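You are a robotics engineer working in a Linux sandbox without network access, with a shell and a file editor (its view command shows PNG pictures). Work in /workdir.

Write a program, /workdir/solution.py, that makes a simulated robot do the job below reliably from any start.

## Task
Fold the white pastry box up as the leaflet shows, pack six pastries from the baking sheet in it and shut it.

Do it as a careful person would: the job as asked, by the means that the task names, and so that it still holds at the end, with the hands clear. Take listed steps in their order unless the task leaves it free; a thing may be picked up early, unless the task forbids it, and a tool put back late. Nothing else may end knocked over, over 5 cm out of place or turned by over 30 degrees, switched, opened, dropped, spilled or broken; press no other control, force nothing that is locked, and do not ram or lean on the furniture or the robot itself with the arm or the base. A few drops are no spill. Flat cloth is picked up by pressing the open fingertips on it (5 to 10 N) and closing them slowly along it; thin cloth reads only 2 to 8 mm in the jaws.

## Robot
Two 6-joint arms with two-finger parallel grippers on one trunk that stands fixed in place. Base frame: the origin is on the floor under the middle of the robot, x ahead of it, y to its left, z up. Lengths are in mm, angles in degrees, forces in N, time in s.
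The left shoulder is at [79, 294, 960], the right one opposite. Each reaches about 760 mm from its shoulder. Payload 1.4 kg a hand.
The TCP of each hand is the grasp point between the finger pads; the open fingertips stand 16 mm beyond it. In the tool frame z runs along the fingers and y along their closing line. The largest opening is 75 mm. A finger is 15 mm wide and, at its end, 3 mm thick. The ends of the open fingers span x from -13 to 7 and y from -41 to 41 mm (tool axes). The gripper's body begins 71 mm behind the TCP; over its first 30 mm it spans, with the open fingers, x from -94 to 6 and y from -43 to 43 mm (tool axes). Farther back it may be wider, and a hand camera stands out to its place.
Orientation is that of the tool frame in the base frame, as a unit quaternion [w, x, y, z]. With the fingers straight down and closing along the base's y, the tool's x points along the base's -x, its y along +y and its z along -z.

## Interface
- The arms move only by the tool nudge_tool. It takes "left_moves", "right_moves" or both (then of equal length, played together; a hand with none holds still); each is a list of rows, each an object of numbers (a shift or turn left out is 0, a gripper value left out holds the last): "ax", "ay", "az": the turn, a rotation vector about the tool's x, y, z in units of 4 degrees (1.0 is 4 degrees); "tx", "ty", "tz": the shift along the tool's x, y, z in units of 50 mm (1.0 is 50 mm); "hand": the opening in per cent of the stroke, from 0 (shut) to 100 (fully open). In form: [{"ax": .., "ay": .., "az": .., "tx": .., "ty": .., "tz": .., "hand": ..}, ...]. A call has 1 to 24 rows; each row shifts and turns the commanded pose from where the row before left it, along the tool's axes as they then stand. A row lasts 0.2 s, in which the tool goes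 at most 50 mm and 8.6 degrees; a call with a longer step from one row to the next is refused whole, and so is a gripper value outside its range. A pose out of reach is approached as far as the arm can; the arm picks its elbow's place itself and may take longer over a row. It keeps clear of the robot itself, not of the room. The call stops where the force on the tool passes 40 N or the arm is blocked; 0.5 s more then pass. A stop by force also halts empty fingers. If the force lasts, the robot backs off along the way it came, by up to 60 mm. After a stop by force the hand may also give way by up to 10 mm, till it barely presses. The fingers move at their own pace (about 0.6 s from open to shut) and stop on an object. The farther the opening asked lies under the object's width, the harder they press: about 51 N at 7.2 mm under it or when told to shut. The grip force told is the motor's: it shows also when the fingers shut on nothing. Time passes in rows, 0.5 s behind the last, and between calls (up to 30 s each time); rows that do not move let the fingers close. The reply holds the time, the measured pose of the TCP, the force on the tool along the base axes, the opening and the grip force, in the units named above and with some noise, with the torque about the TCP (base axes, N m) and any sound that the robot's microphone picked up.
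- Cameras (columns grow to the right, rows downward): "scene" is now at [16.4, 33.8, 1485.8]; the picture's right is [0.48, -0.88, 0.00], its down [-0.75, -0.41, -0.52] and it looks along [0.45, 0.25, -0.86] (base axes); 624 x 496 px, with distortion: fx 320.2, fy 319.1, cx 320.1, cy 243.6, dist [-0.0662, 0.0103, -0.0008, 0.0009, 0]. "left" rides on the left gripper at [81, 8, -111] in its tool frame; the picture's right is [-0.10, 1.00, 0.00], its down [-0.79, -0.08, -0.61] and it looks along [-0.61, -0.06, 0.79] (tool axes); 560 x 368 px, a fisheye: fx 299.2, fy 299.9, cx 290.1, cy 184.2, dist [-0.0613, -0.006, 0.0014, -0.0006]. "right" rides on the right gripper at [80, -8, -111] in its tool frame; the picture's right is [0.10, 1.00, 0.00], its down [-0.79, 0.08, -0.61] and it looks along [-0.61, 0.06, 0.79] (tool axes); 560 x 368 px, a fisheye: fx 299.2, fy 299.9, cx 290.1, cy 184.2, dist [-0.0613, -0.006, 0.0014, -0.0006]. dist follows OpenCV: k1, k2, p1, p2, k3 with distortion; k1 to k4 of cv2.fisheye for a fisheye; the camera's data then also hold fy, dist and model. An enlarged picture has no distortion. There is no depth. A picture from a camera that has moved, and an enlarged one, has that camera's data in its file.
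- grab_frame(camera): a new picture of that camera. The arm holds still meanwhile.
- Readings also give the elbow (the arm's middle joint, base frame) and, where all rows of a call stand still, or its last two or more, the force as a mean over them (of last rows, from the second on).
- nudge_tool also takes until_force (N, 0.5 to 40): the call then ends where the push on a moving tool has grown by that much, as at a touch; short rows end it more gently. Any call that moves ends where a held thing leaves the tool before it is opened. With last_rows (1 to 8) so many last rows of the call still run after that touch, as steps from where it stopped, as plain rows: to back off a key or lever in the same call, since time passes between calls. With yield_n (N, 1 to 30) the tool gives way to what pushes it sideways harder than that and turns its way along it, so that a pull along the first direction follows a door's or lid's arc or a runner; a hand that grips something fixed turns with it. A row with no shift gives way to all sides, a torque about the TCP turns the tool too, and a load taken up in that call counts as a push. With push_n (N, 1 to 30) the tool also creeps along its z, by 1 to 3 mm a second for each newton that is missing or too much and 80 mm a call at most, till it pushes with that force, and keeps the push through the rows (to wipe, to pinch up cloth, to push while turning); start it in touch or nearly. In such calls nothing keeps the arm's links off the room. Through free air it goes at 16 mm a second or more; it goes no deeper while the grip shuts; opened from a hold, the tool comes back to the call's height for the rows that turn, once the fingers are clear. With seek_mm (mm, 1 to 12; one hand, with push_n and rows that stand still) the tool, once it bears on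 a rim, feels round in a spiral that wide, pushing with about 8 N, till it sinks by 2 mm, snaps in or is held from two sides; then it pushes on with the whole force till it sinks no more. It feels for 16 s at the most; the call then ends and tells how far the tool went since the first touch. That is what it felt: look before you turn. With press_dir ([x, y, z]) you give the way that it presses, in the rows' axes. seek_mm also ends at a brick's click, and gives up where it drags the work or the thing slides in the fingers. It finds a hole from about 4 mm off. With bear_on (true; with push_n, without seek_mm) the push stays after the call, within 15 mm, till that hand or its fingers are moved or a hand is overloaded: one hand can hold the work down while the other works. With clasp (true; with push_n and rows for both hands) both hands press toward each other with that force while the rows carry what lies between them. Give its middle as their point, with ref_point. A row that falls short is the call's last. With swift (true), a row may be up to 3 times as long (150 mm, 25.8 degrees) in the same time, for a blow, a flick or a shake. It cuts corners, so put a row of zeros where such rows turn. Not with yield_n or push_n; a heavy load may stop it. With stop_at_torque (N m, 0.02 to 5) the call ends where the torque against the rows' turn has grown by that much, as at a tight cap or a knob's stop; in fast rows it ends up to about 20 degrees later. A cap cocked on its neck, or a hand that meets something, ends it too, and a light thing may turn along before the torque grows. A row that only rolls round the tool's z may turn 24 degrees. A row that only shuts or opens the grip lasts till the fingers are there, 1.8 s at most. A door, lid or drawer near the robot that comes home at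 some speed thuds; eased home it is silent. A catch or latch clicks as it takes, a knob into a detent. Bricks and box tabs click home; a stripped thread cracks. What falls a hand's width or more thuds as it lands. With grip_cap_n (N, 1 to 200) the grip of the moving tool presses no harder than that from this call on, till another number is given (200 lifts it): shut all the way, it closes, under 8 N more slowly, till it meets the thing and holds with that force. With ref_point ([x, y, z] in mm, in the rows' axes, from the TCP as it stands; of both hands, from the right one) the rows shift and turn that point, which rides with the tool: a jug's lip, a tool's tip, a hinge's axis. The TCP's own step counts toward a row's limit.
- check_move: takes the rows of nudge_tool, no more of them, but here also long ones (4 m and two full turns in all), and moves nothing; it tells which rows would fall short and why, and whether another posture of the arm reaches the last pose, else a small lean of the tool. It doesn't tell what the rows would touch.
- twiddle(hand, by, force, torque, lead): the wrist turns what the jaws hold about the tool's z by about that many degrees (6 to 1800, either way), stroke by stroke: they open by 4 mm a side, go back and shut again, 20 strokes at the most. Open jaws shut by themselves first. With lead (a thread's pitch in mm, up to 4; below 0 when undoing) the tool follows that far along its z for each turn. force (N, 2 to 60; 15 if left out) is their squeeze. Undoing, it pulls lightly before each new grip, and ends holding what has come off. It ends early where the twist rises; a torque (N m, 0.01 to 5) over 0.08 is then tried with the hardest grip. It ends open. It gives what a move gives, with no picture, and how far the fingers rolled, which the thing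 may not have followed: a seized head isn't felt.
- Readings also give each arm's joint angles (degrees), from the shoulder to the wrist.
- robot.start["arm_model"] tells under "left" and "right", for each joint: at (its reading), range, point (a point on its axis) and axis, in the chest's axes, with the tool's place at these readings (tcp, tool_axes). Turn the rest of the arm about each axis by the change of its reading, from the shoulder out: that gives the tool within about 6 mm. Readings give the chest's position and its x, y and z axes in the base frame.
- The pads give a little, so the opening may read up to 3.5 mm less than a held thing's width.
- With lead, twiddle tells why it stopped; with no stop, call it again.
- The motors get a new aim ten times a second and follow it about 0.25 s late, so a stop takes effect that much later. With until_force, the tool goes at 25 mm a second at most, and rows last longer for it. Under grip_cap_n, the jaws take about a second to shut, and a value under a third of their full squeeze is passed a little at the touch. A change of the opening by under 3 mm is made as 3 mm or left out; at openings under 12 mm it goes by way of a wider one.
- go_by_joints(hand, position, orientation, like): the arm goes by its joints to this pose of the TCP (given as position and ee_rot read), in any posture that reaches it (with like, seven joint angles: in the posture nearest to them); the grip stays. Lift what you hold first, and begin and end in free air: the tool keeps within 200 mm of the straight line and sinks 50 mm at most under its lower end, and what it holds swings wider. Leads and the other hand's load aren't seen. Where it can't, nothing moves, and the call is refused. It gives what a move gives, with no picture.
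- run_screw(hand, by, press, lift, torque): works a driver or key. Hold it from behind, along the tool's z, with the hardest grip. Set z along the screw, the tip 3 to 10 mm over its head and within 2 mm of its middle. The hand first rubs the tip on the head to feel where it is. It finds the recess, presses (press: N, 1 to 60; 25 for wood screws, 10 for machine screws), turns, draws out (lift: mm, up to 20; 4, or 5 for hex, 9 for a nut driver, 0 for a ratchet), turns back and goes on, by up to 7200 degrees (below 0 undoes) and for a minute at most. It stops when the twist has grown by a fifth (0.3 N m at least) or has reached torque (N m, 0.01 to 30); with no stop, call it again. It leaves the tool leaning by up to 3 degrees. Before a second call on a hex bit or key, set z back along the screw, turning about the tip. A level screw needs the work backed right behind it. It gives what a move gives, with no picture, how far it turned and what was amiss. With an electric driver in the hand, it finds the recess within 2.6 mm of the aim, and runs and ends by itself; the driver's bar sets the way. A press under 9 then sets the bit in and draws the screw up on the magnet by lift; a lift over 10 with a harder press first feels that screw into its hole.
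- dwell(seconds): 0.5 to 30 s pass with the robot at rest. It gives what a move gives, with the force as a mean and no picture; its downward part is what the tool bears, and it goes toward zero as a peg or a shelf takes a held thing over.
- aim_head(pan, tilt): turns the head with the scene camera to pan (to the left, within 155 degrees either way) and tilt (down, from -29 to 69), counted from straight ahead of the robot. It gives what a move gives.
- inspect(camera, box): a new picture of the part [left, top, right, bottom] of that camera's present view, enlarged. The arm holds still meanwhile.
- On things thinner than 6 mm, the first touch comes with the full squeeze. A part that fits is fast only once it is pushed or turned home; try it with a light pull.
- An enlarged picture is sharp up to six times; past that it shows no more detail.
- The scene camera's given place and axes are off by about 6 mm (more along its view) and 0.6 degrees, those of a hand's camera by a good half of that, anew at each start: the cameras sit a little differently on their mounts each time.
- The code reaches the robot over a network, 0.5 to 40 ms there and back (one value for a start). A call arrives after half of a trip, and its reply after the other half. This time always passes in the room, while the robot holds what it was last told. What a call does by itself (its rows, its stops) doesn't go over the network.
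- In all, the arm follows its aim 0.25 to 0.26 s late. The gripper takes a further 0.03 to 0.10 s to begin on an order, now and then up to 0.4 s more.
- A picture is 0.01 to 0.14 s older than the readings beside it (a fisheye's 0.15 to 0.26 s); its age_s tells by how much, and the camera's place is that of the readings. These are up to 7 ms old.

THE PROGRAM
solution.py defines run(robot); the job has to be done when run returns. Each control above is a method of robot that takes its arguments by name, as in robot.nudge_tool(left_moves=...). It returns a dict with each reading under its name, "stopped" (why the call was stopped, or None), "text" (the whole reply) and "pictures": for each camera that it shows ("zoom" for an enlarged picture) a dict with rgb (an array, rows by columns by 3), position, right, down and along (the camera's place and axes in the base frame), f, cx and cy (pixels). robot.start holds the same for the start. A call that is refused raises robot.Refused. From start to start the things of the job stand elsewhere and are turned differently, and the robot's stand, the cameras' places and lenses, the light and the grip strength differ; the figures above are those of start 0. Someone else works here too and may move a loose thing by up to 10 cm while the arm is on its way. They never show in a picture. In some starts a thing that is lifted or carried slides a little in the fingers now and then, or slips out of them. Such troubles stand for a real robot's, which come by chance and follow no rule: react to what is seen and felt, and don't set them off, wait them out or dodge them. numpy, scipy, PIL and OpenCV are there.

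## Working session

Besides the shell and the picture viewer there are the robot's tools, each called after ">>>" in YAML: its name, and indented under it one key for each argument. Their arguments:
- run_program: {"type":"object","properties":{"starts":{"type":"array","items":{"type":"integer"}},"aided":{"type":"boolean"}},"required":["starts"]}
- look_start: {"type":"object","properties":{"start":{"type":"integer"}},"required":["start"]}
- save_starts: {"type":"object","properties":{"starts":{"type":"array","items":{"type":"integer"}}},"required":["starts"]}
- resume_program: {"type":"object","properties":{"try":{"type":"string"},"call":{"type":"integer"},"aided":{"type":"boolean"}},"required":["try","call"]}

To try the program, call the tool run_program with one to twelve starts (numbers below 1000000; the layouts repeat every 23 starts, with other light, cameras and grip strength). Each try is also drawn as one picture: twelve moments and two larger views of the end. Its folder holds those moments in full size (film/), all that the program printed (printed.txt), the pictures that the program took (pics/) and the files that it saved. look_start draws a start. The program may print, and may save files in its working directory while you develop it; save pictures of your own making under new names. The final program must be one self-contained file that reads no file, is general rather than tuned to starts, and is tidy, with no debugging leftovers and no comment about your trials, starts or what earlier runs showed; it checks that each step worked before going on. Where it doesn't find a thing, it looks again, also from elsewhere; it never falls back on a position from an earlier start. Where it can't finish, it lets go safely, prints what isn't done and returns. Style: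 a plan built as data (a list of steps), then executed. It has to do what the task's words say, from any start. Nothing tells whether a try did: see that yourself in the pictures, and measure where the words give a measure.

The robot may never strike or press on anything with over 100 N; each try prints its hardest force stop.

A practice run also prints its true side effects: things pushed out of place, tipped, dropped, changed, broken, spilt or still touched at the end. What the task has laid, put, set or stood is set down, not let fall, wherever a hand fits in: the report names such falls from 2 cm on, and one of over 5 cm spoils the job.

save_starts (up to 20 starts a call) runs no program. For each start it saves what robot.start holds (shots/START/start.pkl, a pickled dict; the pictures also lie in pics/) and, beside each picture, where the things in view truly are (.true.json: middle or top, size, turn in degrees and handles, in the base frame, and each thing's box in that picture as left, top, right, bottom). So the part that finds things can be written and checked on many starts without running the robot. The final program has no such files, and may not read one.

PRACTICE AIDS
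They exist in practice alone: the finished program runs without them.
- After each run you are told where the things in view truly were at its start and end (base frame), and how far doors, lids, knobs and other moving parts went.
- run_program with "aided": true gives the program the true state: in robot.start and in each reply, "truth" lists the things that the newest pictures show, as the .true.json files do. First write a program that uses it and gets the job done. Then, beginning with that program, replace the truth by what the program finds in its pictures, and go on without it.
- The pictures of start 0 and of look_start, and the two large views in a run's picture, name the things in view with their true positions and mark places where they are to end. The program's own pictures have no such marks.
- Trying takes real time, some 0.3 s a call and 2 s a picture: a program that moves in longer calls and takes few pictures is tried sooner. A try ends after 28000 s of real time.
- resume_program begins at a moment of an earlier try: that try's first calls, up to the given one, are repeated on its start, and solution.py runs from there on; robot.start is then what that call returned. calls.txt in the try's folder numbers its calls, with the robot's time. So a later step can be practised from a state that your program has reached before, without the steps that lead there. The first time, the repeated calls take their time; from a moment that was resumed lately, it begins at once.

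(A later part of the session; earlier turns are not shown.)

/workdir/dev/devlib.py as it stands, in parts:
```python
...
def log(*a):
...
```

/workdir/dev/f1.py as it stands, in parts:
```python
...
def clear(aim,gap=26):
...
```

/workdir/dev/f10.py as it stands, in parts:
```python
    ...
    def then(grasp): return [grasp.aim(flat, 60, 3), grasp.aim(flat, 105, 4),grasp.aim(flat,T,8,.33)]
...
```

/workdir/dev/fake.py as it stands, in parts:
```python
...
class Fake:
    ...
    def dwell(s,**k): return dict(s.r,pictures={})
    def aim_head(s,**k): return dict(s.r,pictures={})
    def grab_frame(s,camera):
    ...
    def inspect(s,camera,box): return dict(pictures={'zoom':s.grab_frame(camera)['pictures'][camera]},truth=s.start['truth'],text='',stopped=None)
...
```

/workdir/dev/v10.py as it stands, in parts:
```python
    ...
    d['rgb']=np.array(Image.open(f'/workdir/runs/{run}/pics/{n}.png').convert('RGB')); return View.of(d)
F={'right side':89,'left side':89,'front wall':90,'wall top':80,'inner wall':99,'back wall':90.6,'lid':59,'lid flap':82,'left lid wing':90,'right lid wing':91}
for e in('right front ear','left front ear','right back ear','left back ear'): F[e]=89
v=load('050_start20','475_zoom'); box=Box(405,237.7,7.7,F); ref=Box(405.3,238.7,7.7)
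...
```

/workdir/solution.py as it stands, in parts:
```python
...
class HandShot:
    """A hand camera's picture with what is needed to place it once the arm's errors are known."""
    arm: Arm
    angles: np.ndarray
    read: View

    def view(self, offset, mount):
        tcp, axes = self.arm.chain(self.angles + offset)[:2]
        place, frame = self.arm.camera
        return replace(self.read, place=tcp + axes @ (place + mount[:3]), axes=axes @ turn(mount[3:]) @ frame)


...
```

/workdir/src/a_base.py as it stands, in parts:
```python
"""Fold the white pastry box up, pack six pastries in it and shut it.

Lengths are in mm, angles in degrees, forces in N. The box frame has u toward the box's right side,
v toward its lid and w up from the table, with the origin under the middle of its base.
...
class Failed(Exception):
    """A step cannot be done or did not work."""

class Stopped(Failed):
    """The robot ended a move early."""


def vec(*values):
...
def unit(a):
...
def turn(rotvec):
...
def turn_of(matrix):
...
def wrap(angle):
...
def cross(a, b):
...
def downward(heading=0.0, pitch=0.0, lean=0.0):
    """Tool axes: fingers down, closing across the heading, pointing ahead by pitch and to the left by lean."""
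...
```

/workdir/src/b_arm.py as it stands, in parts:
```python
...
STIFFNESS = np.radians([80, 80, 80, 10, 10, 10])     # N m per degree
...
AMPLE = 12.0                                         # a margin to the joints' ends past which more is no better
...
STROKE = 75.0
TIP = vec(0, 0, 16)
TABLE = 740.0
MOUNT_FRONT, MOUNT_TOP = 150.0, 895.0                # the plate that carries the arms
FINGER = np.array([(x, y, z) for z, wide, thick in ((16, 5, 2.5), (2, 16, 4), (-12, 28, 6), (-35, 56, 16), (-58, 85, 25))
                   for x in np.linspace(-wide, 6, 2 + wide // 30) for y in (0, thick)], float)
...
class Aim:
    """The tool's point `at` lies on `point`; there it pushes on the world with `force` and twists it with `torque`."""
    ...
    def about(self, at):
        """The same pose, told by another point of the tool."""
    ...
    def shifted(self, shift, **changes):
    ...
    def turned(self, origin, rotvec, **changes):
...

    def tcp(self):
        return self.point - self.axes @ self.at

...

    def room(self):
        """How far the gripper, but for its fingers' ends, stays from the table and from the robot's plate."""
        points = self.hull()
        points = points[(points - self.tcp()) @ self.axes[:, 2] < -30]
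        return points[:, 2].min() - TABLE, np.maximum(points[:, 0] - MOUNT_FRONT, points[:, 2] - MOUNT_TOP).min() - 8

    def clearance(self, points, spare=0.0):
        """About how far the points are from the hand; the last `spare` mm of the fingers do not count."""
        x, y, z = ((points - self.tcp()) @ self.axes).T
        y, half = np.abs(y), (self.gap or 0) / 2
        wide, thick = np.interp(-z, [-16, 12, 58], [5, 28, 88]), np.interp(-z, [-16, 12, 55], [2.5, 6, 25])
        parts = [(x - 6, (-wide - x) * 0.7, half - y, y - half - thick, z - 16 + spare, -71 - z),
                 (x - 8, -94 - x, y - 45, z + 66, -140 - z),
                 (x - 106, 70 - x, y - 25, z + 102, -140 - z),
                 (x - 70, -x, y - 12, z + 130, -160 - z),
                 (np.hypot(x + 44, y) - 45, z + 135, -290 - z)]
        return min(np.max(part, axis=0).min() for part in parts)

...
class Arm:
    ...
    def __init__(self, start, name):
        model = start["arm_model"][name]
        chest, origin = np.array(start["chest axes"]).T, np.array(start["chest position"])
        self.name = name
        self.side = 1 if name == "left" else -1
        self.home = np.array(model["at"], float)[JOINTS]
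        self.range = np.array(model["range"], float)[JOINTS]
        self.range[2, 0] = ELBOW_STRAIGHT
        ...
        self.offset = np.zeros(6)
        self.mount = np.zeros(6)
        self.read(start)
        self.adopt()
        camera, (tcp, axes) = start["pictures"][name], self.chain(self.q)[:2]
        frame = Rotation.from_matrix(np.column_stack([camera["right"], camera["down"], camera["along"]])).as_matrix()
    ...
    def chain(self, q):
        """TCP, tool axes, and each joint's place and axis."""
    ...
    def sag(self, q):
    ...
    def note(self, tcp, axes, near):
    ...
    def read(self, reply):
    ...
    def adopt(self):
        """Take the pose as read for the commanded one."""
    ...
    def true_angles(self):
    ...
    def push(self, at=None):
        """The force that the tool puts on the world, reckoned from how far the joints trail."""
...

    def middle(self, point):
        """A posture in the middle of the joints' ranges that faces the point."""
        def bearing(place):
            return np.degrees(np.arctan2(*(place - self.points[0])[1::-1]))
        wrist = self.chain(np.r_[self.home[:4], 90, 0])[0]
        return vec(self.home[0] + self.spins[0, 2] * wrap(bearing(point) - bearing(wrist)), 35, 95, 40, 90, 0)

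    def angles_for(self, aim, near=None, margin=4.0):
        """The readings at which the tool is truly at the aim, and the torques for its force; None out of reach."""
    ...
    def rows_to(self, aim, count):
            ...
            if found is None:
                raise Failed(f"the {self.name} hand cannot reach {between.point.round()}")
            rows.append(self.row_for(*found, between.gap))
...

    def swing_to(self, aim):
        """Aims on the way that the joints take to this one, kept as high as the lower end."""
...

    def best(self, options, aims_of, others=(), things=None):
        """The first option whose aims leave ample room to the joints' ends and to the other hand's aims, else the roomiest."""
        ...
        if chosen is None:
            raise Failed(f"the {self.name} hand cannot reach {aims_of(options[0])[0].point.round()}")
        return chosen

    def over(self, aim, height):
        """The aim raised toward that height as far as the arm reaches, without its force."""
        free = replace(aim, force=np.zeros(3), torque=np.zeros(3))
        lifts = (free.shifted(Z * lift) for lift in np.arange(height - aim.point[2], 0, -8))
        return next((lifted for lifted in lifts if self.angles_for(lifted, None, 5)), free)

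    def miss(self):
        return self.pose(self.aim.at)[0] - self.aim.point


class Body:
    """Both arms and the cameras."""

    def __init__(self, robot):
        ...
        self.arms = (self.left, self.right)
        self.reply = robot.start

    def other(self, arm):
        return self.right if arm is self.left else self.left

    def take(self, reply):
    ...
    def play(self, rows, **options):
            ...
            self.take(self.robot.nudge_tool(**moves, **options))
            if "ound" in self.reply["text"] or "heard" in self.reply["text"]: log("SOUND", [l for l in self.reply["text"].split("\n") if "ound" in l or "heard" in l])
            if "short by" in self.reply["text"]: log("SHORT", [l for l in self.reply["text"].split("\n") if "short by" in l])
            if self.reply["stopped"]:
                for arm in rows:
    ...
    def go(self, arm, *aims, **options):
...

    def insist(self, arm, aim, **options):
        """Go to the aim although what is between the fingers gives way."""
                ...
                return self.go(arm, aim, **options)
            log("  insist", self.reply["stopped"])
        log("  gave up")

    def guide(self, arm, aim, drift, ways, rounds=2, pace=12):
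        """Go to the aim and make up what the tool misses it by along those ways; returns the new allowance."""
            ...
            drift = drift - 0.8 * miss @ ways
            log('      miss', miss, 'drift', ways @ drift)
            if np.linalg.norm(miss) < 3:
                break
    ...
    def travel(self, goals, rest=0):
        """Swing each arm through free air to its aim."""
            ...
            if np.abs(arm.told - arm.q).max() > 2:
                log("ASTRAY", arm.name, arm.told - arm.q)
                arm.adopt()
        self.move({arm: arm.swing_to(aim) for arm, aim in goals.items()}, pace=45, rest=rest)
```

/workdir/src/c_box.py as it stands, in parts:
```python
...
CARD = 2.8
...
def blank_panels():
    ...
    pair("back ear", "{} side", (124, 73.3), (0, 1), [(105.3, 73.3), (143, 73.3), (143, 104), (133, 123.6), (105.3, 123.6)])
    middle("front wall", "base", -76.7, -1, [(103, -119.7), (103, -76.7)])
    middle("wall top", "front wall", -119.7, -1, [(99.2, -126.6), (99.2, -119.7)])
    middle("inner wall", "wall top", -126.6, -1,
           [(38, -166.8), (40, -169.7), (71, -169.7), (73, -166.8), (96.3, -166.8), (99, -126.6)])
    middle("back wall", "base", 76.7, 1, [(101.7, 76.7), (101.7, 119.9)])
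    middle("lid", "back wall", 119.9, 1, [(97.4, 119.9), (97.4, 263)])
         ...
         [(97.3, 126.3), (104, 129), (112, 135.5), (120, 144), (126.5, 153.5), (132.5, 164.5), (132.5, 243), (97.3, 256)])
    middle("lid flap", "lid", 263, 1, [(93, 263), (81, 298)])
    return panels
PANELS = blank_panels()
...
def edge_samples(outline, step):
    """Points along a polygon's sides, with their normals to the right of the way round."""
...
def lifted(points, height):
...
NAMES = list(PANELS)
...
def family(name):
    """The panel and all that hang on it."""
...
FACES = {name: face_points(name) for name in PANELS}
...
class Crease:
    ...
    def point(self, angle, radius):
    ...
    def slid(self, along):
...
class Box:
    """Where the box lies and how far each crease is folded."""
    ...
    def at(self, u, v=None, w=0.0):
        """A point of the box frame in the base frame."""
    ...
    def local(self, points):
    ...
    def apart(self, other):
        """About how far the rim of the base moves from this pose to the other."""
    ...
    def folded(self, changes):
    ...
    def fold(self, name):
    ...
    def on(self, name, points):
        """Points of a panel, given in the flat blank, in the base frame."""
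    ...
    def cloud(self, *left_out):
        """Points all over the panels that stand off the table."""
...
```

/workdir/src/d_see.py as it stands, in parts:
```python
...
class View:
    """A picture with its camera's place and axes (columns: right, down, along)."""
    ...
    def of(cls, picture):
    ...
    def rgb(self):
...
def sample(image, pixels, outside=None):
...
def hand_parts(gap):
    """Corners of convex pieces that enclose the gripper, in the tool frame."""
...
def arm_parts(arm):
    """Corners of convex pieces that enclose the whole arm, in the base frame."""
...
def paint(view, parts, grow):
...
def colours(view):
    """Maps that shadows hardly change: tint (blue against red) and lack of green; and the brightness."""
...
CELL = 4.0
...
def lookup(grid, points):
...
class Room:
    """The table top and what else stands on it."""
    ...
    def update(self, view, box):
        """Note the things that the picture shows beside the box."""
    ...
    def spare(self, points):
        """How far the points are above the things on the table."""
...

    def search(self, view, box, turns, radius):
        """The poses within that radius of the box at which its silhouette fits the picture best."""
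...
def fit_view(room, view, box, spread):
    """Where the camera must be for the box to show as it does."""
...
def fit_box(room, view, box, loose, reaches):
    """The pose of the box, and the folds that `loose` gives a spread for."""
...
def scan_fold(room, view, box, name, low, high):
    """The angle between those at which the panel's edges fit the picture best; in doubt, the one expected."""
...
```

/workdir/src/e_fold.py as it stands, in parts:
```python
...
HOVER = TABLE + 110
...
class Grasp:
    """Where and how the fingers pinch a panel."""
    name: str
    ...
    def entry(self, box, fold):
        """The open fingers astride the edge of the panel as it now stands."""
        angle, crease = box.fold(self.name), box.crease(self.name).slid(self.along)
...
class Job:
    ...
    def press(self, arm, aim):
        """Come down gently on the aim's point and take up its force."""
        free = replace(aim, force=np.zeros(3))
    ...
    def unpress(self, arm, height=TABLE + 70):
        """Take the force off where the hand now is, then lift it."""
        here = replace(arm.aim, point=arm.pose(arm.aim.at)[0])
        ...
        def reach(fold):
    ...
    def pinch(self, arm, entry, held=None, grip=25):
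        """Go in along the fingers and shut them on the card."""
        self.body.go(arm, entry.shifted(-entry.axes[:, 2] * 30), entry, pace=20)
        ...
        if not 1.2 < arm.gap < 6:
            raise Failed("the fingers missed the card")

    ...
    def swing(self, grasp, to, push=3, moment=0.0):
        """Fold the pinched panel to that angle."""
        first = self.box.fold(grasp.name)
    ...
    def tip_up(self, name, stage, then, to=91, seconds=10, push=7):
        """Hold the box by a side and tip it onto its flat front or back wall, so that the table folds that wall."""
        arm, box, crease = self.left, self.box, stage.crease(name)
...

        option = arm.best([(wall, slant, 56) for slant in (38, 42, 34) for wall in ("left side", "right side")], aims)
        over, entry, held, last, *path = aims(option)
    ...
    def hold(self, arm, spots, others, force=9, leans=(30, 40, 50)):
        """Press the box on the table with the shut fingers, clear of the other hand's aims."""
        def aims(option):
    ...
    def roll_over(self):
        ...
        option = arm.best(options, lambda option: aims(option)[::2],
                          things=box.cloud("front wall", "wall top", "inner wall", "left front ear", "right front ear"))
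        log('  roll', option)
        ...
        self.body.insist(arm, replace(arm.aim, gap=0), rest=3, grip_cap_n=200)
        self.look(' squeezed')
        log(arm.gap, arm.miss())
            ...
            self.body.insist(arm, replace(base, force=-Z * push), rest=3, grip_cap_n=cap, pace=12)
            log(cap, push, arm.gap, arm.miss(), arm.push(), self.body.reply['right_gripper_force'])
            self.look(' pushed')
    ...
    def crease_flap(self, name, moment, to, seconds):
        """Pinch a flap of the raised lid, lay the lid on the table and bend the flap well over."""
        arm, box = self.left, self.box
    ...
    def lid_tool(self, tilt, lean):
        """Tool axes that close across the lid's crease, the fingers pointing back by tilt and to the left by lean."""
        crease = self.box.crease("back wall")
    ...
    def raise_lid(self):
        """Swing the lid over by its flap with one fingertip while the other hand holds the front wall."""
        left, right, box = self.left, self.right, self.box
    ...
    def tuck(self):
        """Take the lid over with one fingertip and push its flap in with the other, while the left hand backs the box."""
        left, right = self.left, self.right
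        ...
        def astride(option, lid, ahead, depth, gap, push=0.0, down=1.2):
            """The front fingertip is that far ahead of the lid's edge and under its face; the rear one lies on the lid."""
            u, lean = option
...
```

View /tmp/m.png

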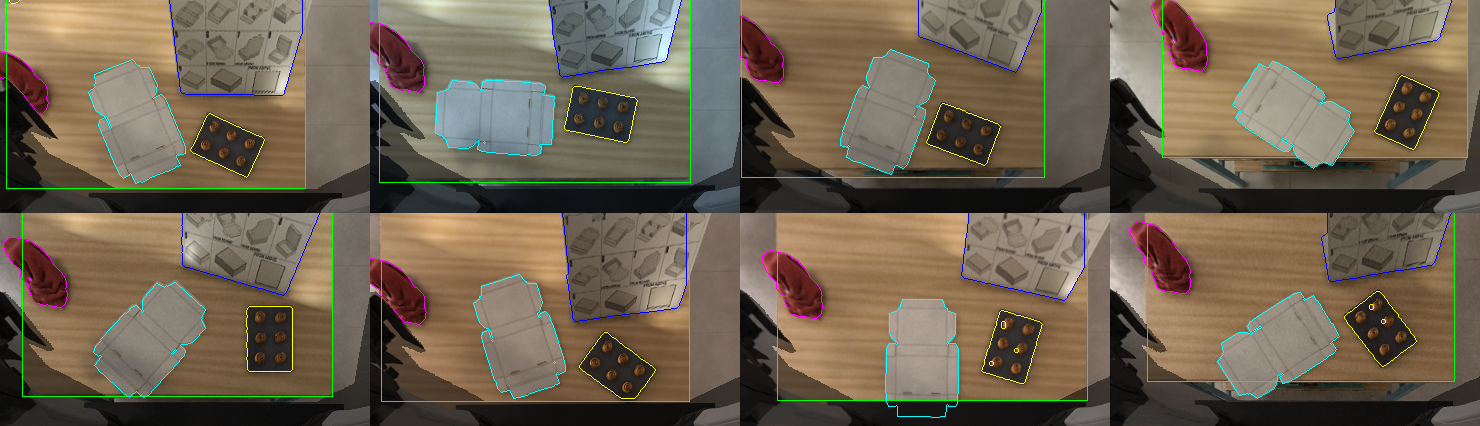

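```bash
cd /workdir; cat > src/e_eyes.py <<'EOF'


# ---------------------------------------------------------------- pastries

PASTRY_RADIUS, PASTRY_HEIGHT = 22.0, 19.0
SHEET_FLOOR = TABLE + 4


def find_pastries(view, middle, reach, cell):
    """Middles of the round, golden things within reach of a point, with the tint of each."""
    steps = np.arange(-reach, reach + cell, cell)
    level = SHEET_FLOOR + PASTRY_HEIGHT / 2
    grid = np.dstack([*np.meshgrid(middle[0] + steps, middle[1] + steps, indexing="ij"), np.full((len(steps),) * 2, level)])
    pixels = view.pixels(grid)
    tint, red, _ = (sample(image, pixels) for image in colours(view))
    seen = (sample(view.hidden, pixels, 1) == 0).astype(np.float32)
    offsets = np.arange(-int(36 / cell), int(36 / cell) + 1) * cell
    radius = np.hypot(offsets, offsets[:, None])

    def mean(image, shape):
        shape = shape.astype(np.float32) / shape.sum()
        share = cv2.filter2D(seen, -1, shape, borderType=cv2.BORDER_CONSTANT)
        return np.where(share > 0.4, cv2.filter2D(image * seen, -1, shape, borderType=cv2.BORDER_CONSTANT) / (share + 1e-6), np.nan)

    disc, ring = radius < 17, (radius > 27) & (radius < 35)
    core = mean(tint, disc)
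    contrast = np.nan_to_num((mean(tint, ring) - core) * (mean(red, disc) < np.median(red) + 0.2)) * seen
    found = []
    while contrast.max() > 0.25:
        peak = np.unravel_index(np.argmax(contrast), contrast.shape)
        away = np.linalg.norm(grid - grid[peak], axis=-1)
        dough = np.argwhere((away < 29) & (tint < core[peak] + 0.4 * contrast[peak]) & (seen > 0))
        found.append((grid[0, 0] + cell * np.r_[(dough.mean(0)), 0], core[peak]))
        contrast[away < 36] = 0
    return found


# ---------------------------------------------------------------- measuring the arms' errors

@dataclass
class HandShot:
    """A hand camera's picture with what is needed to place it once the arm's errors are known."""
    arm: Arm
    angles: np.ndarray
    read: View

    def view(self, offset, mount):
        tcp, axes = self.arm.chain(self.angles + offset)[:2]
        place, frame = self.arm.camera
        return replace(self.read, place=tcp + axes @ (place + mount[:3]), axes=axes @ turn(mount[3:]) @ frame)


def viewpoints(arm, box, count=8):
    """Widely differing poses from which the hand's camera sees the flat blank, in a short order."""
    random, found = np.random.default_rng(1), []
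    for _ in range(2500):
        seen = box.at(random.uniform(-60, 60), random.uniform(-110, 110), 0)
        axes = downward(arm.bearing(seen) + random.uniform(-75, 75), random.uniform(-20, 30), random.uniform(-50, 50))
        along = axes @ arm.camera[1][:, 2]
        aim = Aim(seen - along * random.uniform(220, 330) + axes @ (TIP - arm.camera[0]), axes, STROKE)
        hull = aim.hull()
        if along[2] < -0.55 and hull[:, 2].min() > TABLE + 55 and hull[:, 0].min() > 200 and arm.room.spare(hull) > 25:
            angles = arm.angles_for(aim, None, 12)
            found += [(aim, angles[0])] if angles else []
        if len(found) == 80:
            break
    if len(found) < count:
        raise Failed(f"the {arm.name} hand cannot look at the blank")
    angles = np.array([q for _, q in found])
    picked = [np.argmin(np.linalg.norm(angles - angles.mean(0), axis=1))]
    while len(picked) < count:
        picked.append(np.argmax(np.linalg.norm(angles[:, None] - angles[picked], axis=-1).min(1)))
    order = [picked.pop(0)]
    while picked:
        order.append(picked.pop(np.argmin(np.abs(angles[picked] - angles[order[-1]]).max(1))))
    return [found[index][0] for index in order]


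def fit_arms(arms, sightings, box):
    """Joint offsets and camera mounts, and the blank's true pose, from views that were fitted with the blank at `box`."""
    spread = np.r_[np.tile([1, 0.8, 0.8, 2, 1.5, 2, 3, 3, 3, 0.3, 0.3, 0.3], 2), 15, 15, 2]
    roots = [np.linalg.cholesky(np.linalg.inv(np.linalg.inv(fit.information) + np.diag([0.6] * 3 + [0.15] * 3) ** 2)).T
             for _, fit in sightings]

    def split(values):
        return {arm: (values[12 * i:12 * i + 6], values[12 * i + 6:12 * i + 12]) for i, arm in enumerate(arms)}, box.moved(values[24:])

    def misfit(values):
        errors, true_box = split(values)
        parts = [values / spread]
        for (shot, fit), root in zip(sightings, roots):
            view = shot.view(*errors[shot.arm])
            shift = box.at(true_box.local(view.place)) - fit.view.place
            parts.append(root @ np.r_[shift, turn_of(box.axes @ true_box.axes.T @ view.axes @ fit.view.axes.T)])
        return np.concatenate(parts)

    result = least_squares(misfit, np.zeros(len(spread)), x_scale=spread, loss="soft_l1", f_scale=2.0, max_nfev=12)
    log('  arms rms', np.sqrt(np.mean(result.fun[len(spread):] ** 2)), 'n', len(sightings), result.x[:6], result.x[12:18], result.x[24:])  #D
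    return split(result.x)


# ---------------------------------------------------------------- looking

HEAD_POSES = [(14, 58), (30, 58), (-5, 58), (14, 45), (14, 68)]
HEAD_ERROR = [10, 10, 8, 0.7, 0.7, 1.2]


class Eyes:
    """The cameras, and what they have shown of the table."""

    def __init__(self, body):
        self.body = body
        self.error = np.zeros(6)        # what the head camera's given pose is off by
        self.room = self.wide = None

    def placed(self, picture):
        view = View.of(picture).moved(self.error)
        view.hidden = paint(view, [part for arm in self.body.arms for part in arm_parts(arm)], 2)
        return view

    def overview(self):
        self.wide = self.placed(self.body.robot.grab_frame(camera="scene")["pictures"]["scene"])
        return self.wide

    def close_up(self, box):
        pixels = self.wide.pixels(np.vstack([box.on(name, FACES[name]) for name in PANELS]))
        size = vec(*self.wide.rgb.shape[1::-1])
        half = size * min(0.5, ((np.ptp(pixels, axis=0) / 2 + 12) / size).max())
        middle = np.clip((pixels.min(0) + pixels.max(0)) / 2, half, size - half)
        corners = [int(value) for value in (*(middle - half), *(middle + half))]
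        return self.placed(self.body.robot.inspect(camera="scene", box=corners)["pictures"]["zoom"])

    def hand_shot(self, arm):
        view = View.of(self.body.robot.grab_frame(camera=arm.name)["pictures"][arm.name])
        axes = view.axes @ arm.camera[1].T
        tcp = view.place - axes @ arm.camera[0]
        view.hidden = paint(view, [part @ axes.T + tcp for part in hand_parts(arm.gap)], 9)
        arm.note(tcp, axes, arm.q)
        return HandShot(arm, arm.true_angles() - arm.offset, view)

    def chart(self, box):
        self.room = Room(self.overview())
        self.room.update(self.wide, box)
        for arm in self.body.arms:
            arm.room = self.room

    def survey(self):
        """Find the flat blank, wherever it lies."""
        for pan, tilt in HEAD_POSES:
            self.body.take(self.body.robot.aim_head(pan=pan, tilt=tilt))
            room = Room(self.overview())
            for pose in room.search(self.wide, Box(430, 200, 0), np.arange(0, 360, 5), 400)[:2]:
                view = self.close_up(pose)
                box = fit_box(room, view, pose, {}, (14, 9, 5, 3)).box
                if fit_view(room, view, box, HEAD_ERROR).good(120):
                    self.chart(box)
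                    return box
        raise Failed("the blank is not to be seen")

    def lies_still(self, box):
        fit = fit_box(self.room, self.close_up(box), box, {}, (14, 9, 5, 3))
        return fit.box.apart(box) < 2 and fit_view(self.room, fit.view, box, HEAD_ERROR).good(120)

    def calibrate(self, box):
        """Look at the flat blank from both hands, and bring the arms and the head's camera into one frame by it."""
        body, sightings = self.body, []
        for arm in body.arms:
            good = []
            for aim in viewpoints(arm, box):
                body.travel({arm: aim}, rest=1)
                shot = self.hand_shot(arm)
                fit = fit_view(self.room, shot.view(arm.offset, arm.mount), box, [10, 10, 10, 3, 3, 3])
                log('  ', arm.name, fit.matched, fit.expected, fit.view.place - shot.read.place)  #D
                good += [(shot, fit)] if fit.good(80) else []
            body.park(arm)
            if len(good) < 4 or not self.lies_still(box):
                raise Failed(f"the {arm.name} hand did not see the blank where it lay")
            sightings += good
        errors, true_box = fit_arms(body.arms, sightings, box)
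        for arm in body.arms:
            arm.offset, arm.mount = errors[arm]
            arm.aim = Aim(*arm.pose(), arm.gap)
        view = self.close_up(box)
        change = true_box.axes @ box.axes.T
        view = replace(view, place=true_box.at(box.local(view.place)), axes=change @ view.axes)
        fit, given = fit_view(self.room, view, true_box, HEAD_ERROR), View.of(view.lens)
        self.error = np.r_[fit.view.place - given.place, turn_of(fit.view.axes @ given.axes.T)]
        log('  head', self.error, fit.matched, fit.expected)  #D
        self.chart(true_box)
        return true_box

    def measure(self, view, box, doubts):
        """Fit the box to the picture; `doubts` gives the range of each fold that may have changed."""
        box = fit_box(self.room, view, box, {}, (12, 8, 5)).box
        for name in filter(doubts.get, NAMES):
            box = box.folded({name: scan_fold(self.room, view, box, name, *doubts[name])})
        loose = {name: 4 if name in doubts else 1.5 for name in NAMES if name in doubts or box.fold(name)}
        return fit_box(self.room, view, box, loose, (5, 3, 2, 2))

    def find(self, box, doubts):
        """The box as it now is, looked for near its last pose first and then all over the table."""
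        anything = {**{name: (max(angle - 30, -3), angle + 30) for name, angle in box.folds.items() if angle}, **doubts}
        for turns, radius, unsure in ((np.arange(-30, 31, 6), 160, doubts), (np.arange(0, 360, 5), 400, anything)):
            poses = self.room.search(self.overview(), box, turns, radius)
            starts = [box, poses[0]] if poses[0].apart(box) < 40 else poses[:1]
            view = self.close_up(starts[0])
            fit = max((self.measure(view, start, unsure) for start in starts), key=lambda fit: fit.matched)
            self.quality = fit.matched, fit.expected  #D
            if fit.good():
                self.room.update(self.wide, fit.box)
                return fit.box
        raise Failed("the box is not to be seen")

    def glance(self, box, doubts):
        """The box as far as it shows past the hands, or None where it is not as expected."""
        fit = self.measure(self.close_up(box), box, doubts)
        self.quality = fit.matched, fit.expected  #D
        if fit.expected < 50:
            return box
        return fit.box if fit.matched > 0.5 * fit.expected and fit.box.apart(box) < 8 else None

    def pastries(self):
        """The pastries that the last overview shows."""
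        found = find_pastries(self.wide, (450, 50), 520, CELL / 2)
        return [place for place, tint in found if tint < self.room.tint - 0.12 and lookup(self.room.inside, place) > 10]

    def pastry_near(self, arm, place):
        """The pastry in front of the hand, as its camera sees it."""
        found = [seen for seen, _ in find_pastries(self.hand_shot(arm).view(arm.offset, arm.mount), place, 70, 1.0)]
        nearest = min(found, key=lambda seen: np.linalg.norm(seen - place), default=None)
        if nearest is None or np.linalg.norm((nearest - place)[:2]) > 18:
            raise Failed("the pastry is no longer there")
        return vec(*nearest[:2], place[2])


class Foresight:
    """Stands in for the eyes in a rehearsal: everything is as expected."""

    def __init__(self, room):
        self.room = room

    def glance(self, box, doubts):
        return box

    def pastry_near(self, arm, place):
        return place
EOF
git mv 2>/dev/null; mv src/e_fold.py src/f_hands.py
python3 - <<'EOF'
s=open('/workdir/src/b_arm.py').read()
def rep(a,b,n=1):
    global s
    assert s.count(a)>=1,a
    s=s.replace(a,b)
rep('''    def room(self):
        """How far the gripper, but for its fingers' ends, stays from the table and from the robot's plate."""
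        points = self.hull()
        points = points[(points - self.tcp()) @ self.axes[:, 2] < -30]
        return points[:, 2].min() - TABLE, np.maximum(points[:, 0] - MOUNT_FRONT, points[:, 2] - MOUNT_TOP).min() - 8
''','''    def bulk(self):
        """The hull without the fingers' ends."""
        points = self.hull()
        return points[(points - self.tcp()) @ self.axes[:, 2] < -30]

    def off_plate(self):
        points = self.bulk()
        return np.maximum(points[:, 0] - MOUNT_FRONT, points[:, 2] - MOUNT_TOP).min() > 15
''')
rep('''    def clearance(self, points, spare=0.0):
        """About how far the points are from the hand; the last `spare` mm of the fingers do not count."""
''','''    def clearance(self, points):
        """About how far the points are from the hand."""
''')
rep("z - 16 + spare,","z - 16,")
rep("return min(np.max(part, axis=0).min() for part in parts)","return min(np.max(part, axis=0).min(initial=999) for part in parts)")
rep('''    def tcp(self):
        return self.point''','''    def back(self, distance, **changes):
        """Drawn back along the fingers."""
        return self.shifted(-distance * self.axes[:, 2], **changes)

    def idle(self):
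        return replace(self, force=np.zeros(3), torque=np.zeros(3))

    def tcp(self):
        return self.point''')
rep('''        self.mount = np.zeros(6)
''','''        self.mount = np.zeros(6)
        self.room = None
        self.tightest = AMPLE
''')
rep('''    def middle(self, point):
        """A posture in the middle of the joints' ranges that faces the point."""
        def bearing(place):
            return np.degrees(np.arctan2(*(place - self.points[0])[1::-1]))
        wrist = self.chain(np.r_[self.home[:4], 90, 0])[0]
        return vec(self.home[0] + self.spins[0, 2] * wrap(bearing(point) - bearing(wrist)), 35, 95, 40, 90, 0)
''','''    def bearing(self, point):
        return np.degrees(np.arctan2(*(point - self.points[0])[1::-1]))

    def middle(self, point):
        """A posture in the middle of the joints' ranges that faces the point."""
        wrist = self.chain(np.r_[self.home[:4], 90, 0])[0]
        return vec(self.home[0] + self.spins[0, 2] * wrap(self.bearing(point) - self.bearing(wrist)), 35, 95, 40, 90, 0)
''')
a=s.index('    def swing_to(self, aim):'); b=s.index('    def best(self')
s=s[:a]+'''    def clear(self, aim, spare=7):
        """Whether the hand keeps off the robot's plate, the table and the other things on it."""
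        return aim.off_plate() and (self.room is None or self.room.spare(aim.bulk()) > spare)

    def freed(self, aim, floor, things):
        """The nearest aim, higher or nearer to the shoulder, at which the hand is in free air and not under that floor."""
        inward = unit((self.points[0] - aim.point) * vec(1, 1, 0))
        lift = max(floor - aim.point[2], 0)
        for up, back in sorted(product(range(0, 130, 16), range(0, 130, 20)), key=sum):
            moved = aim.shifted(Z * (lift + up) + inward * back)
            if self.clear(moved, 15) and moved.clearance(things) > 8 and self.angles_for(moved):
                return moved
        return aim

    def swing_to(self, aim, things):
        """Aims on the way that the joints take to this one, kept as high as the lower end and clear of the things."""
        found = self.angles_for(aim)
        if found is None:
            raise Failed(f"the {self.name} hand cannot reach {aim.point.round()}")
        start, end = self.wanted + self.offset + self.sag(self.wanted), found[0] + self.offset + self.sag(found[0])
        count = max(int(np.ceil(np.abs(end - start).max() / 9)), 1)
        floor = min(self.aim.about(TIP).point[2], aim.about(TIP).point[2])
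        poses = [self.chain(start + (end - start) * share)[:2] for share in np.arange(1, count) / count]
        return [self.freed(Aim(tcp + axes @ TIP, axes, aim.gap), floor, things) for tcp, axes in poses] + [aim]

    def margin(self, aims):
        """How far the joints stay from their ends on the way through the aims; below 0 where one is out of reach."""
        least, near = 90.0, None
        for aim in aims:
            found = self.angles_for(aim, near, 0.0) if self.clear(aim) else None
            if found is None:
                return -1.0
            near = found[0]
            told = near + found[1] / STIFFNESS
            if not Aim(*self.chain(told)[:2], aim.gap, np.zeros(3)).off_plate():
                return -1.0
            low, high = np.minimum(near, told) - self.range[:, 0], self.range[:, 1] - np.maximum(near, told)
            least = min(least, *low, *high, low[2] ** 2 / 100)      # the last goes with what the arm can still stretch
        return least

'''+s[b:]
rep('''            raise Failed(f"the {self.name} hand cannot reach {aims_of(options[0])[0].point.round()}")
        return chosen''','''            raise OutOfReach(f"the {self.name} hand finds no way to the work")
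        self.tightest = min(self.tightest, most)
        return chosen''')
s=s.replace('raise Failed(f"the {self.name} hand cannot reach','raise OutOfReach(f"the {self.name} hand cannot reach')
rep('''        free = replace(aim, force=np.zeros(3), torque=np.zeros(3))
''','''        free = aim.idle()
''')
rep('''    def miss(self):
        return self.pose(self.aim.at)[0] - self.aim.point
''','''    def miss(self):  #D
        return self.pose(self.aim.at)[0] - self.aim.point  #D

    def here(self):
        """An idle aim at the pose that the tool has."""
        return Aim(*self.pose(), self.aim.gap)
''')
rep('"""Both arms and the cameras."""','"""Both arms, and the calls that move them."""')
rep('''        self.reply = robot.start

''','''        self.reply = robot.start
        self.things = np.zeros((0, 3))      # points that a hand on its way has to clear

''')
rep('''if "ound" in l or "heard" in l])\n''','''if "ound" in l or "heard" in l])  #D\n''')
rep('''if "short by" in l])\n''','''if "short by" in l])  #D\n''')
rep('''            log("  insist", self.reply["stopped"])
        log("  gave up")
''','''            log("  insist", self.reply["stopped"])  #D
''')
rep('''            log('      miss', miss, 'drift', ways @ drift)\n''','')
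rep('''log("ASTRAY", arm.name, arm.told - arm.q)\n''','''log("ASTRAY", arm.name, arm.told - arm.q)  #D\n''')
rep('''arm.swing_to(aim) for arm, aim in goals.items()}, pace=45, rest=rest)
''','''arm.swing_to(aim, self.things) for arm, aim in goals.items()}, pace=45, rest=rest)

    def park(self, *arms):
        """Lift the hands off the work and swing them out of the head's view."""
        goals = {arm: Aim(vec(290, arm.side * 520, TABLE + 200), downward(arm.side * 35, 15), STROKE) for arm in arms}
        goals = {arm: aim for arm, aim in goals.items() if np.linalg.norm(arm.aim.point - aim.point) > 40}
        for arm in goals:
            if arm.aim.point[2] < HOVER - 10:
                self.go(arm, arm.over(arm.aim, HOVER))
        if goals:
            self.travel(goals)

    def wait(self, seconds):
        self.take(self.robot.dwell(seconds=seconds))

    def grips(self, arm, least, most):
        return least < arm.gap < most


class Rehearsal(Body):
    """Stands in for the robot to find out whether moves are in reach; nothing moves."""

    def __init__(self, body):
        super().__init__(body.robot)
        self.left, self.right = self.arms = tuple(map(copy, body.arms))
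        self.things = body.things
        for arm in self.arms:
            arm.tightest = AMPLE

    def move(self, paths, **_):
        for arm, path in paths.items():
            for aim in path:
                found = arm.angles_for(aim, arm.wanted, 1.5)
                if found is None:
                    raise OutOfReach(f"the {arm.name} hand cannot reach {aim.point.round()}")
                arm.q = arm.wanted = found[0]
                arm.told, arm.slack = found[0] + found[1] / STIFFNESS, np.zeros(6)
                arm.aim = aim if aim.gap is not None else replace(aim, gap=arm.aim.gap)
                arm.gap = max(arm.aim.gap, CARD)

    def wait(self, seconds):
        pass

    def grips(self, arm, least, most):
        return True
''')
rep("TABLE = 740.0\n","TABLE = 740.0\nHOVER = TABLE + 110\n")
open('/workdir/src/b_arm.py','w').write(s)
s=open('/workdir/src/a_base.py').read()
rep('''class Stopped(Failed):''','''class OutOfReach(Failed):
    """A hand cannot get where it is needed."""


class Stopped(Failed):''')
open('/workdir/src/a_base.py','w').write(s)
EOF
```

```text
(no output)
```

```bash
cd /workdir; cat > src/f_hands.py <<'EOF'


# ---------------------------------------------------------------- moves of the hands

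WALL_HEIGHT, FLAP_LENGTH = 43.1, 35.1
SIDES = ("left side", "right side")
PRISED = 18                 # from this angle on the fingers get round a side
UPRIGHT = 89
ROLLED = {"front wall": 89, "wall top": 80, "inner wall": 100}


def finger(side, gap):
    return TIP + Y * side * gap / 2


def above(aim, height=HOVER):
    return aim.idle().shifted(Z * max(height - aim.point[2], 0))


def arc(first, last, step):
    return np.linspace(first, last, 2 + int(abs(last - first) / step))


@dataclass
class Grasp:
    """Where and how the fingers pinch a panel."""
    name: str
    length: float
    side: int
    along: float = 0.0
    slant: float = 0.0
    depth: float = 14.0

    def aim(self, box, fold, push=0.0, moment=0.0):
        crease = box.crease(self.name).slid(self.along)
        inward = crease.axis * np.sin(np.radians(self.slant)) - crease.way(fold) * np.cos(np.radians(self.slant))
        return Aim(crease.point(fold, self.length), frame(inward, self.side * crease.way(fold + 90)), 0,
                   TIP - Z * self.depth, -Z * push, crease.axis * moment)

    def entry(self, box, fold):
        """The open fingers astride the edge of the panel as it now stands."""
        angle, crease = box.fold(self.name), box.crease(self.name).slid(self.along)
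        aside = self.depth * np.tan(np.radians(fold - angle))
        point = crease.point(angle, self.length) + crease.way(fold + 90) * aside / 2
        return replace(self.aim(box, fold), point=point, gap=22 + abs(aside))


class Hands:
    """What the hands do with the box; `box` is its state as last seen or as expected since."""

    def __init__(self, body, eyes):
        self.body, self.eyes = body, eyes
        self.left, self.right = body.arms
        self.box = None
        self.doubts = {}            # the range of each fold that may have changed since the last look
        self.pastries = []

    def look(self):
        self.body.park(*self.body.arms)
        self.box = self.eyes.find(self.box, self.doubts)
        self.doubts, self.pastries = {}, self.eyes.pastries()
        self.body.things = self.box.cloud()

    def check_unmoved(self):
        if self.eyes.glance(self.box, self.doubts) is None:
            raise Failed("the box has been moved")

    def doubt(self, name, low, high):
        self.doubts = {**self.doubts, name: (max(low, -3), high)}

    def expect(self, changes):
        self.box = self.box.folded(changes)
        self.body.things = self.box.cloud()

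    def approach(self, goals):
        self.body.travel(goals)
        self.check_unmoved()

    def let_go(self):
        """Take all force off, open the hands and draw them back."""
        for arm in self.body.arms:
            if arm.pose()[0][2] < TABLE + 170:
                arm.adopt()
                loose = replace(arm.here(), gap=min(arm.gap + 24, STROKE))
                with suppress(Failed):
                    self.body.insist(arm, loose.shifted(Z), rest=3, grip_cap_n=25)
                    self.body.insist(arm, loose.back(45), pace=15)

    def press(self, arm, aim):
        """Come down gently on the aim's point and take up its force."""
        self.body.go(arm, aim.idle().shifted(Z * 9))
        self.body.go(arm, aim.idle(), aim, pace=6)

    def unpress(self, arm):
        """Take the force off where the hand now is, then lift it."""
        self.body.insist(arm, replace(arm.aim.idle(), point=arm.pose(arm.aim.at)[0] + Z * 2), pace=15)
        self.body.go(arm, arm.over(arm.aim, TABLE + 70))

    def hold(self, arm, spots, others, force=9, leans=(30, 40, 50)):
        """Press the box on the table with the shut fingers, clear of the other hand's aims."""
        def aims(option):
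            lean, swing, roll, spot = option
            point = self.box.at(*spot, CARD)
            away = turn(Z * swing) @ unit((point - arm.points[0]) * vec(1, 1, 0))
            axes = frame(away * np.sin(np.radians(lean)) - Z * np.cos(np.radians(lean)), cross(Z, away)) @ turn(Z * roll)
            corners = TIP + np.array([(x, y, 0) for x in (-5, 6) for y in (-2.5, 2.5)])
            aim = Aim(point, axes, 0, corners[np.argmin(corners @ axes[2])], -Z * force)
            return [above(aim, TABLE + 70), aim]

        option = arm.best(product(leans, (0, 25, -25, 70, -70), (0, 180, 90, -90), spots), aims, others, self.box.cloud())
        over, aim = aims(option)
        self.approach({arm: over})
        self.press(arm, aim)
        log('  hold', option, arm.miss(), 'F', arm.push())  #D

    def pinch(self, entry, held, grip=25):
        """Go in along the fingers and shut them on the card."""
        arm = self.left
        self.body.go(arm, entry.back(30), entry, pace=20)
        self.body.go(arm, replace(entry, gap=0), rest=1, grip_cap_n=grip)
        self.body.go(arm, replace(held, gap=0), rest=2, pace=8)
        log('  pinch', arm.gap, arm.miss(), arm.push())  #D
        if not self.body.grips(arm, 1.2, 6):
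            raise Failed("the fingers missed the card")

    def release(self, aim, gap=40, back=45):
        self.body.go(self.left, aim)
        self.body.go(self.left, *[replace(aim, gap=gap)] * 3, aim.back(back, gap=gap))

    def take(self, names, length, folds, then, depth=14.0, things=None):
        """Pinch one of the panels by its edge, at one of the angles, so that the aims of then(grasp) are in reach."""
        box, width = self.box, 42 if length == WALL_HEIGHT else 25

        def aims(option):
            grasp, fold = option
            entry = grasp.entry(box, fold)
            return [entry.back(30), entry, grasp.aim(box, fold)] + then(grasp)

        options = [(Grasp(name, length, side, along, slant, depth), fold)
                   for fold, slant, along, name, side in product(folds, (0, 20, -20, 35, -35), (0, width, -width), names, (1, -1))
                   if -12 < fold - box.fold(name) < 38]
        grasp, fold = option = self.left.best(options, aims, things=things)
        log('  take', option)  #D
        over, entry, held = aims(option)[:3]
        self.approach({self.left: self.left.over(over, TABLE + 75)})
        self.doubt(grasp.name, box.fold(grasp.name) - 12, max(box.fold(grasp.name) + 12, 75))
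        self.pinch(entry, held)
        self.expect({grasp.name: fold})
        return grasp

    def swing(self, grasp, to, push=3, moment=0.0):
        """Fold the pinched panel to that angle."""
        self.body.go(self.left, *[grasp.aim(self.box, fold, push, moment) for fold in arc(self.box.fold(grasp.name), to, 15)[1:]], pace=20)
        self.expect({grasp.name: to})

    def carry_toward(self, goal):
        """Slide the box by a side toward that pose, as far as one grasp allows."""
        route, before = self.eyes.room.route(self.box, goal), self.box
        walls = [name for name in SIDES if before.fold(name) >= PRISED]
        folds = (UPRIGHT,) if max(map(before.fold, walls)) > 60 else (35, 45, 55, 65, 75)
        for share, carried in product((1, 0.7, 0.45, 0.25), (UPRIGHT, 70) if len(folds) > 1 else folds):
            poses = route[:int(np.ceil(share * len(route)))]
            with suppress(OutOfReach):
                grasp = self.take(walls, WALL_HEIGHT, folds, lambda grasp: [grasp.aim(pose, carried) for pose in [before] + poses],
                                  things=before.cloud(*SIDES))
                break
        else:
            raise OutOfReach("the left hand cannot slide the box")
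        self.swing(grasp, carried, 1)
        self.body.go(self.left, *[grasp.aim(pose, carried) for pose in poses], pace=20)
        self.box = poses[-1]
        self.expect({grasp.name: max(before.fold(grasp.name), 0.52 * carried)})
        self.release(grasp.aim(self.box, carried))

    def lever(self, name, force=17):
        """Prise a side up by its edge while the other fingertip holds the card down behind its crease."""
        arm, angle = self.left, self.box.fold(name)
        flat = angle < 5
        back = 8.5 if flat else min(40, STROKE - 7 - WALL_HEIGHT * np.cos(np.radians(angle)))
        crease = self.box.crease(name)
        anchor = crease.origin - back * crease.out + Z * (CARD / 2)

        def reach(fold):
            edge = crease.point(fold, WALL_HEIGHT) - anchor
            return np.hypot(edge @ crease.out, edge[2]), np.arctan2(edge[2], edge @ crease.out)

        span, rise = reach(angle)
        height = span * np.sin(rise + (np.arcsin(CARD / span) if flat else 0))
        stroke = [(np.degrees(rise - np.arcsin(height / span)), np.sqrt(span ** 2 - height ** 2))
                  for span, rise in map(reach, np.arange(angle, 91, 5))]
        stroke = [(lean, gap) for lean, gap in stroke if lean <= (34 if flat else 40)]
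        (first, opening), (last, _) = stroke[0], stroke[-1]
        wide = min(STROKE, opening + 9)

        def aim(option, lean, gap, spread, push, pull=0.0):
            along, side = option
            axes = turn(crease.axis * lean) @ frame(-Z, side * crease.out)
            return Aim(anchor + Z + along * crease.axis, axes, gap, finger(-side, spread), -push * (Z + pull * crease.out))

        toward = -np.sign(crease.axis @ (crease.origin - arm.points[0]))
        options = [(toward * along, side) for along in (25, 0, -25, 50, -50) for side in (1, -1)
                   if lookup(self.eyes.room.free, crease.slid(toward * along).point(0, WALL_HEIGHT + 10)) > 12
                   and lookup(self.eyes.room.inside, anchor + toward * along * crease.axis) > 25]
        option = arm.best(options, lambda option: [aim(option, lean, wide, wide, force) for lean in (first - 1, last)],
                          things=self.box.cloud(*family(name)))
        self.approach({arm: above(aim(option, first - 1, wide, wide, 0), TABLE + 70)})
        self.doubt(name, angle - 5, angle + 35)
        self.press(arm, aim(option, first - 1, wide, wide, force))
        self.body.insist(arm, aim(option, first, opening - 9, opening, force, 0.25), rest=2, grip_cap_n=15 if flat else 9)
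        log('  lever', option, angle, 'gap', arm.gap, 'exp', opening, arm.miss())  #D
        tight = np.clip(opening - arm.gap, -3, 6) + (6 if flat else 2.5)
        self.body.go(arm, *[aim(option, lean, gap - tight, gap, force, 0.25) for lean, gap in stroke[1::2] + stroke[-1:]], pace=20)
        self.body.wait(2)
        self.body.insist(arm, aim(option, last, STROKE, STROKE, 0.6 * force), pace=15)
        self.body.go(arm, aim(option, last, STROKE, STROKE, 0), pace=15, rest=1)
        self.expect({name: angle + 12})

    def bend_side(self, name, to):
        """Bend a side well past upright and keep it there a while, so that it springs back less far."""
        rest = self.kept * to
        grasp = self.take([name], WALL_HEIGHT, (UPRIGHT, 75, 65, 55, 45, 35),
                          lambda grasp: [grasp.aim(self.box, to, 4), grasp.aim(self.box, rest)], things=self.box.cloud(*family(name)))
        self.doubt(name, 15, 115)
        self.swing(grasp, to, 4)
        log('    bent', to, self.left.miss(), turn_of(self.left.pose()[1] @ self.left.aim.axes.T))  #D
        self.body.wait(10)
        self.swing(grasp, rest + 2, 2)
        self.release(grasp.aim(self.box, rest + 2))

    def bend_ear(self, name, to):
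        """Pinch an ear from above and roll the hand about its crease, while the other hand holds the blank."""
        arm, angle, rest = self.left, self.box.fold(name), self.kept * to + 3
        upright = self.box.folded({PANELS[name].parent: UPRIGHT})
        spot = (143 if "right" in name else -143, 104 if "back" in name else -105, CARD / 2)

        def aim(side, fold, gap=0):
            box = upright.folded({name: fold})
            return Aim(box.on(name, spot), frame(-Z, side * box.crease(name).way(fold + 90)), gap, TIP - vec(7, 0, 11))

        def roll(side, first, last):
            return [aim(side, fold) for fold in arc(first, last, 14)]

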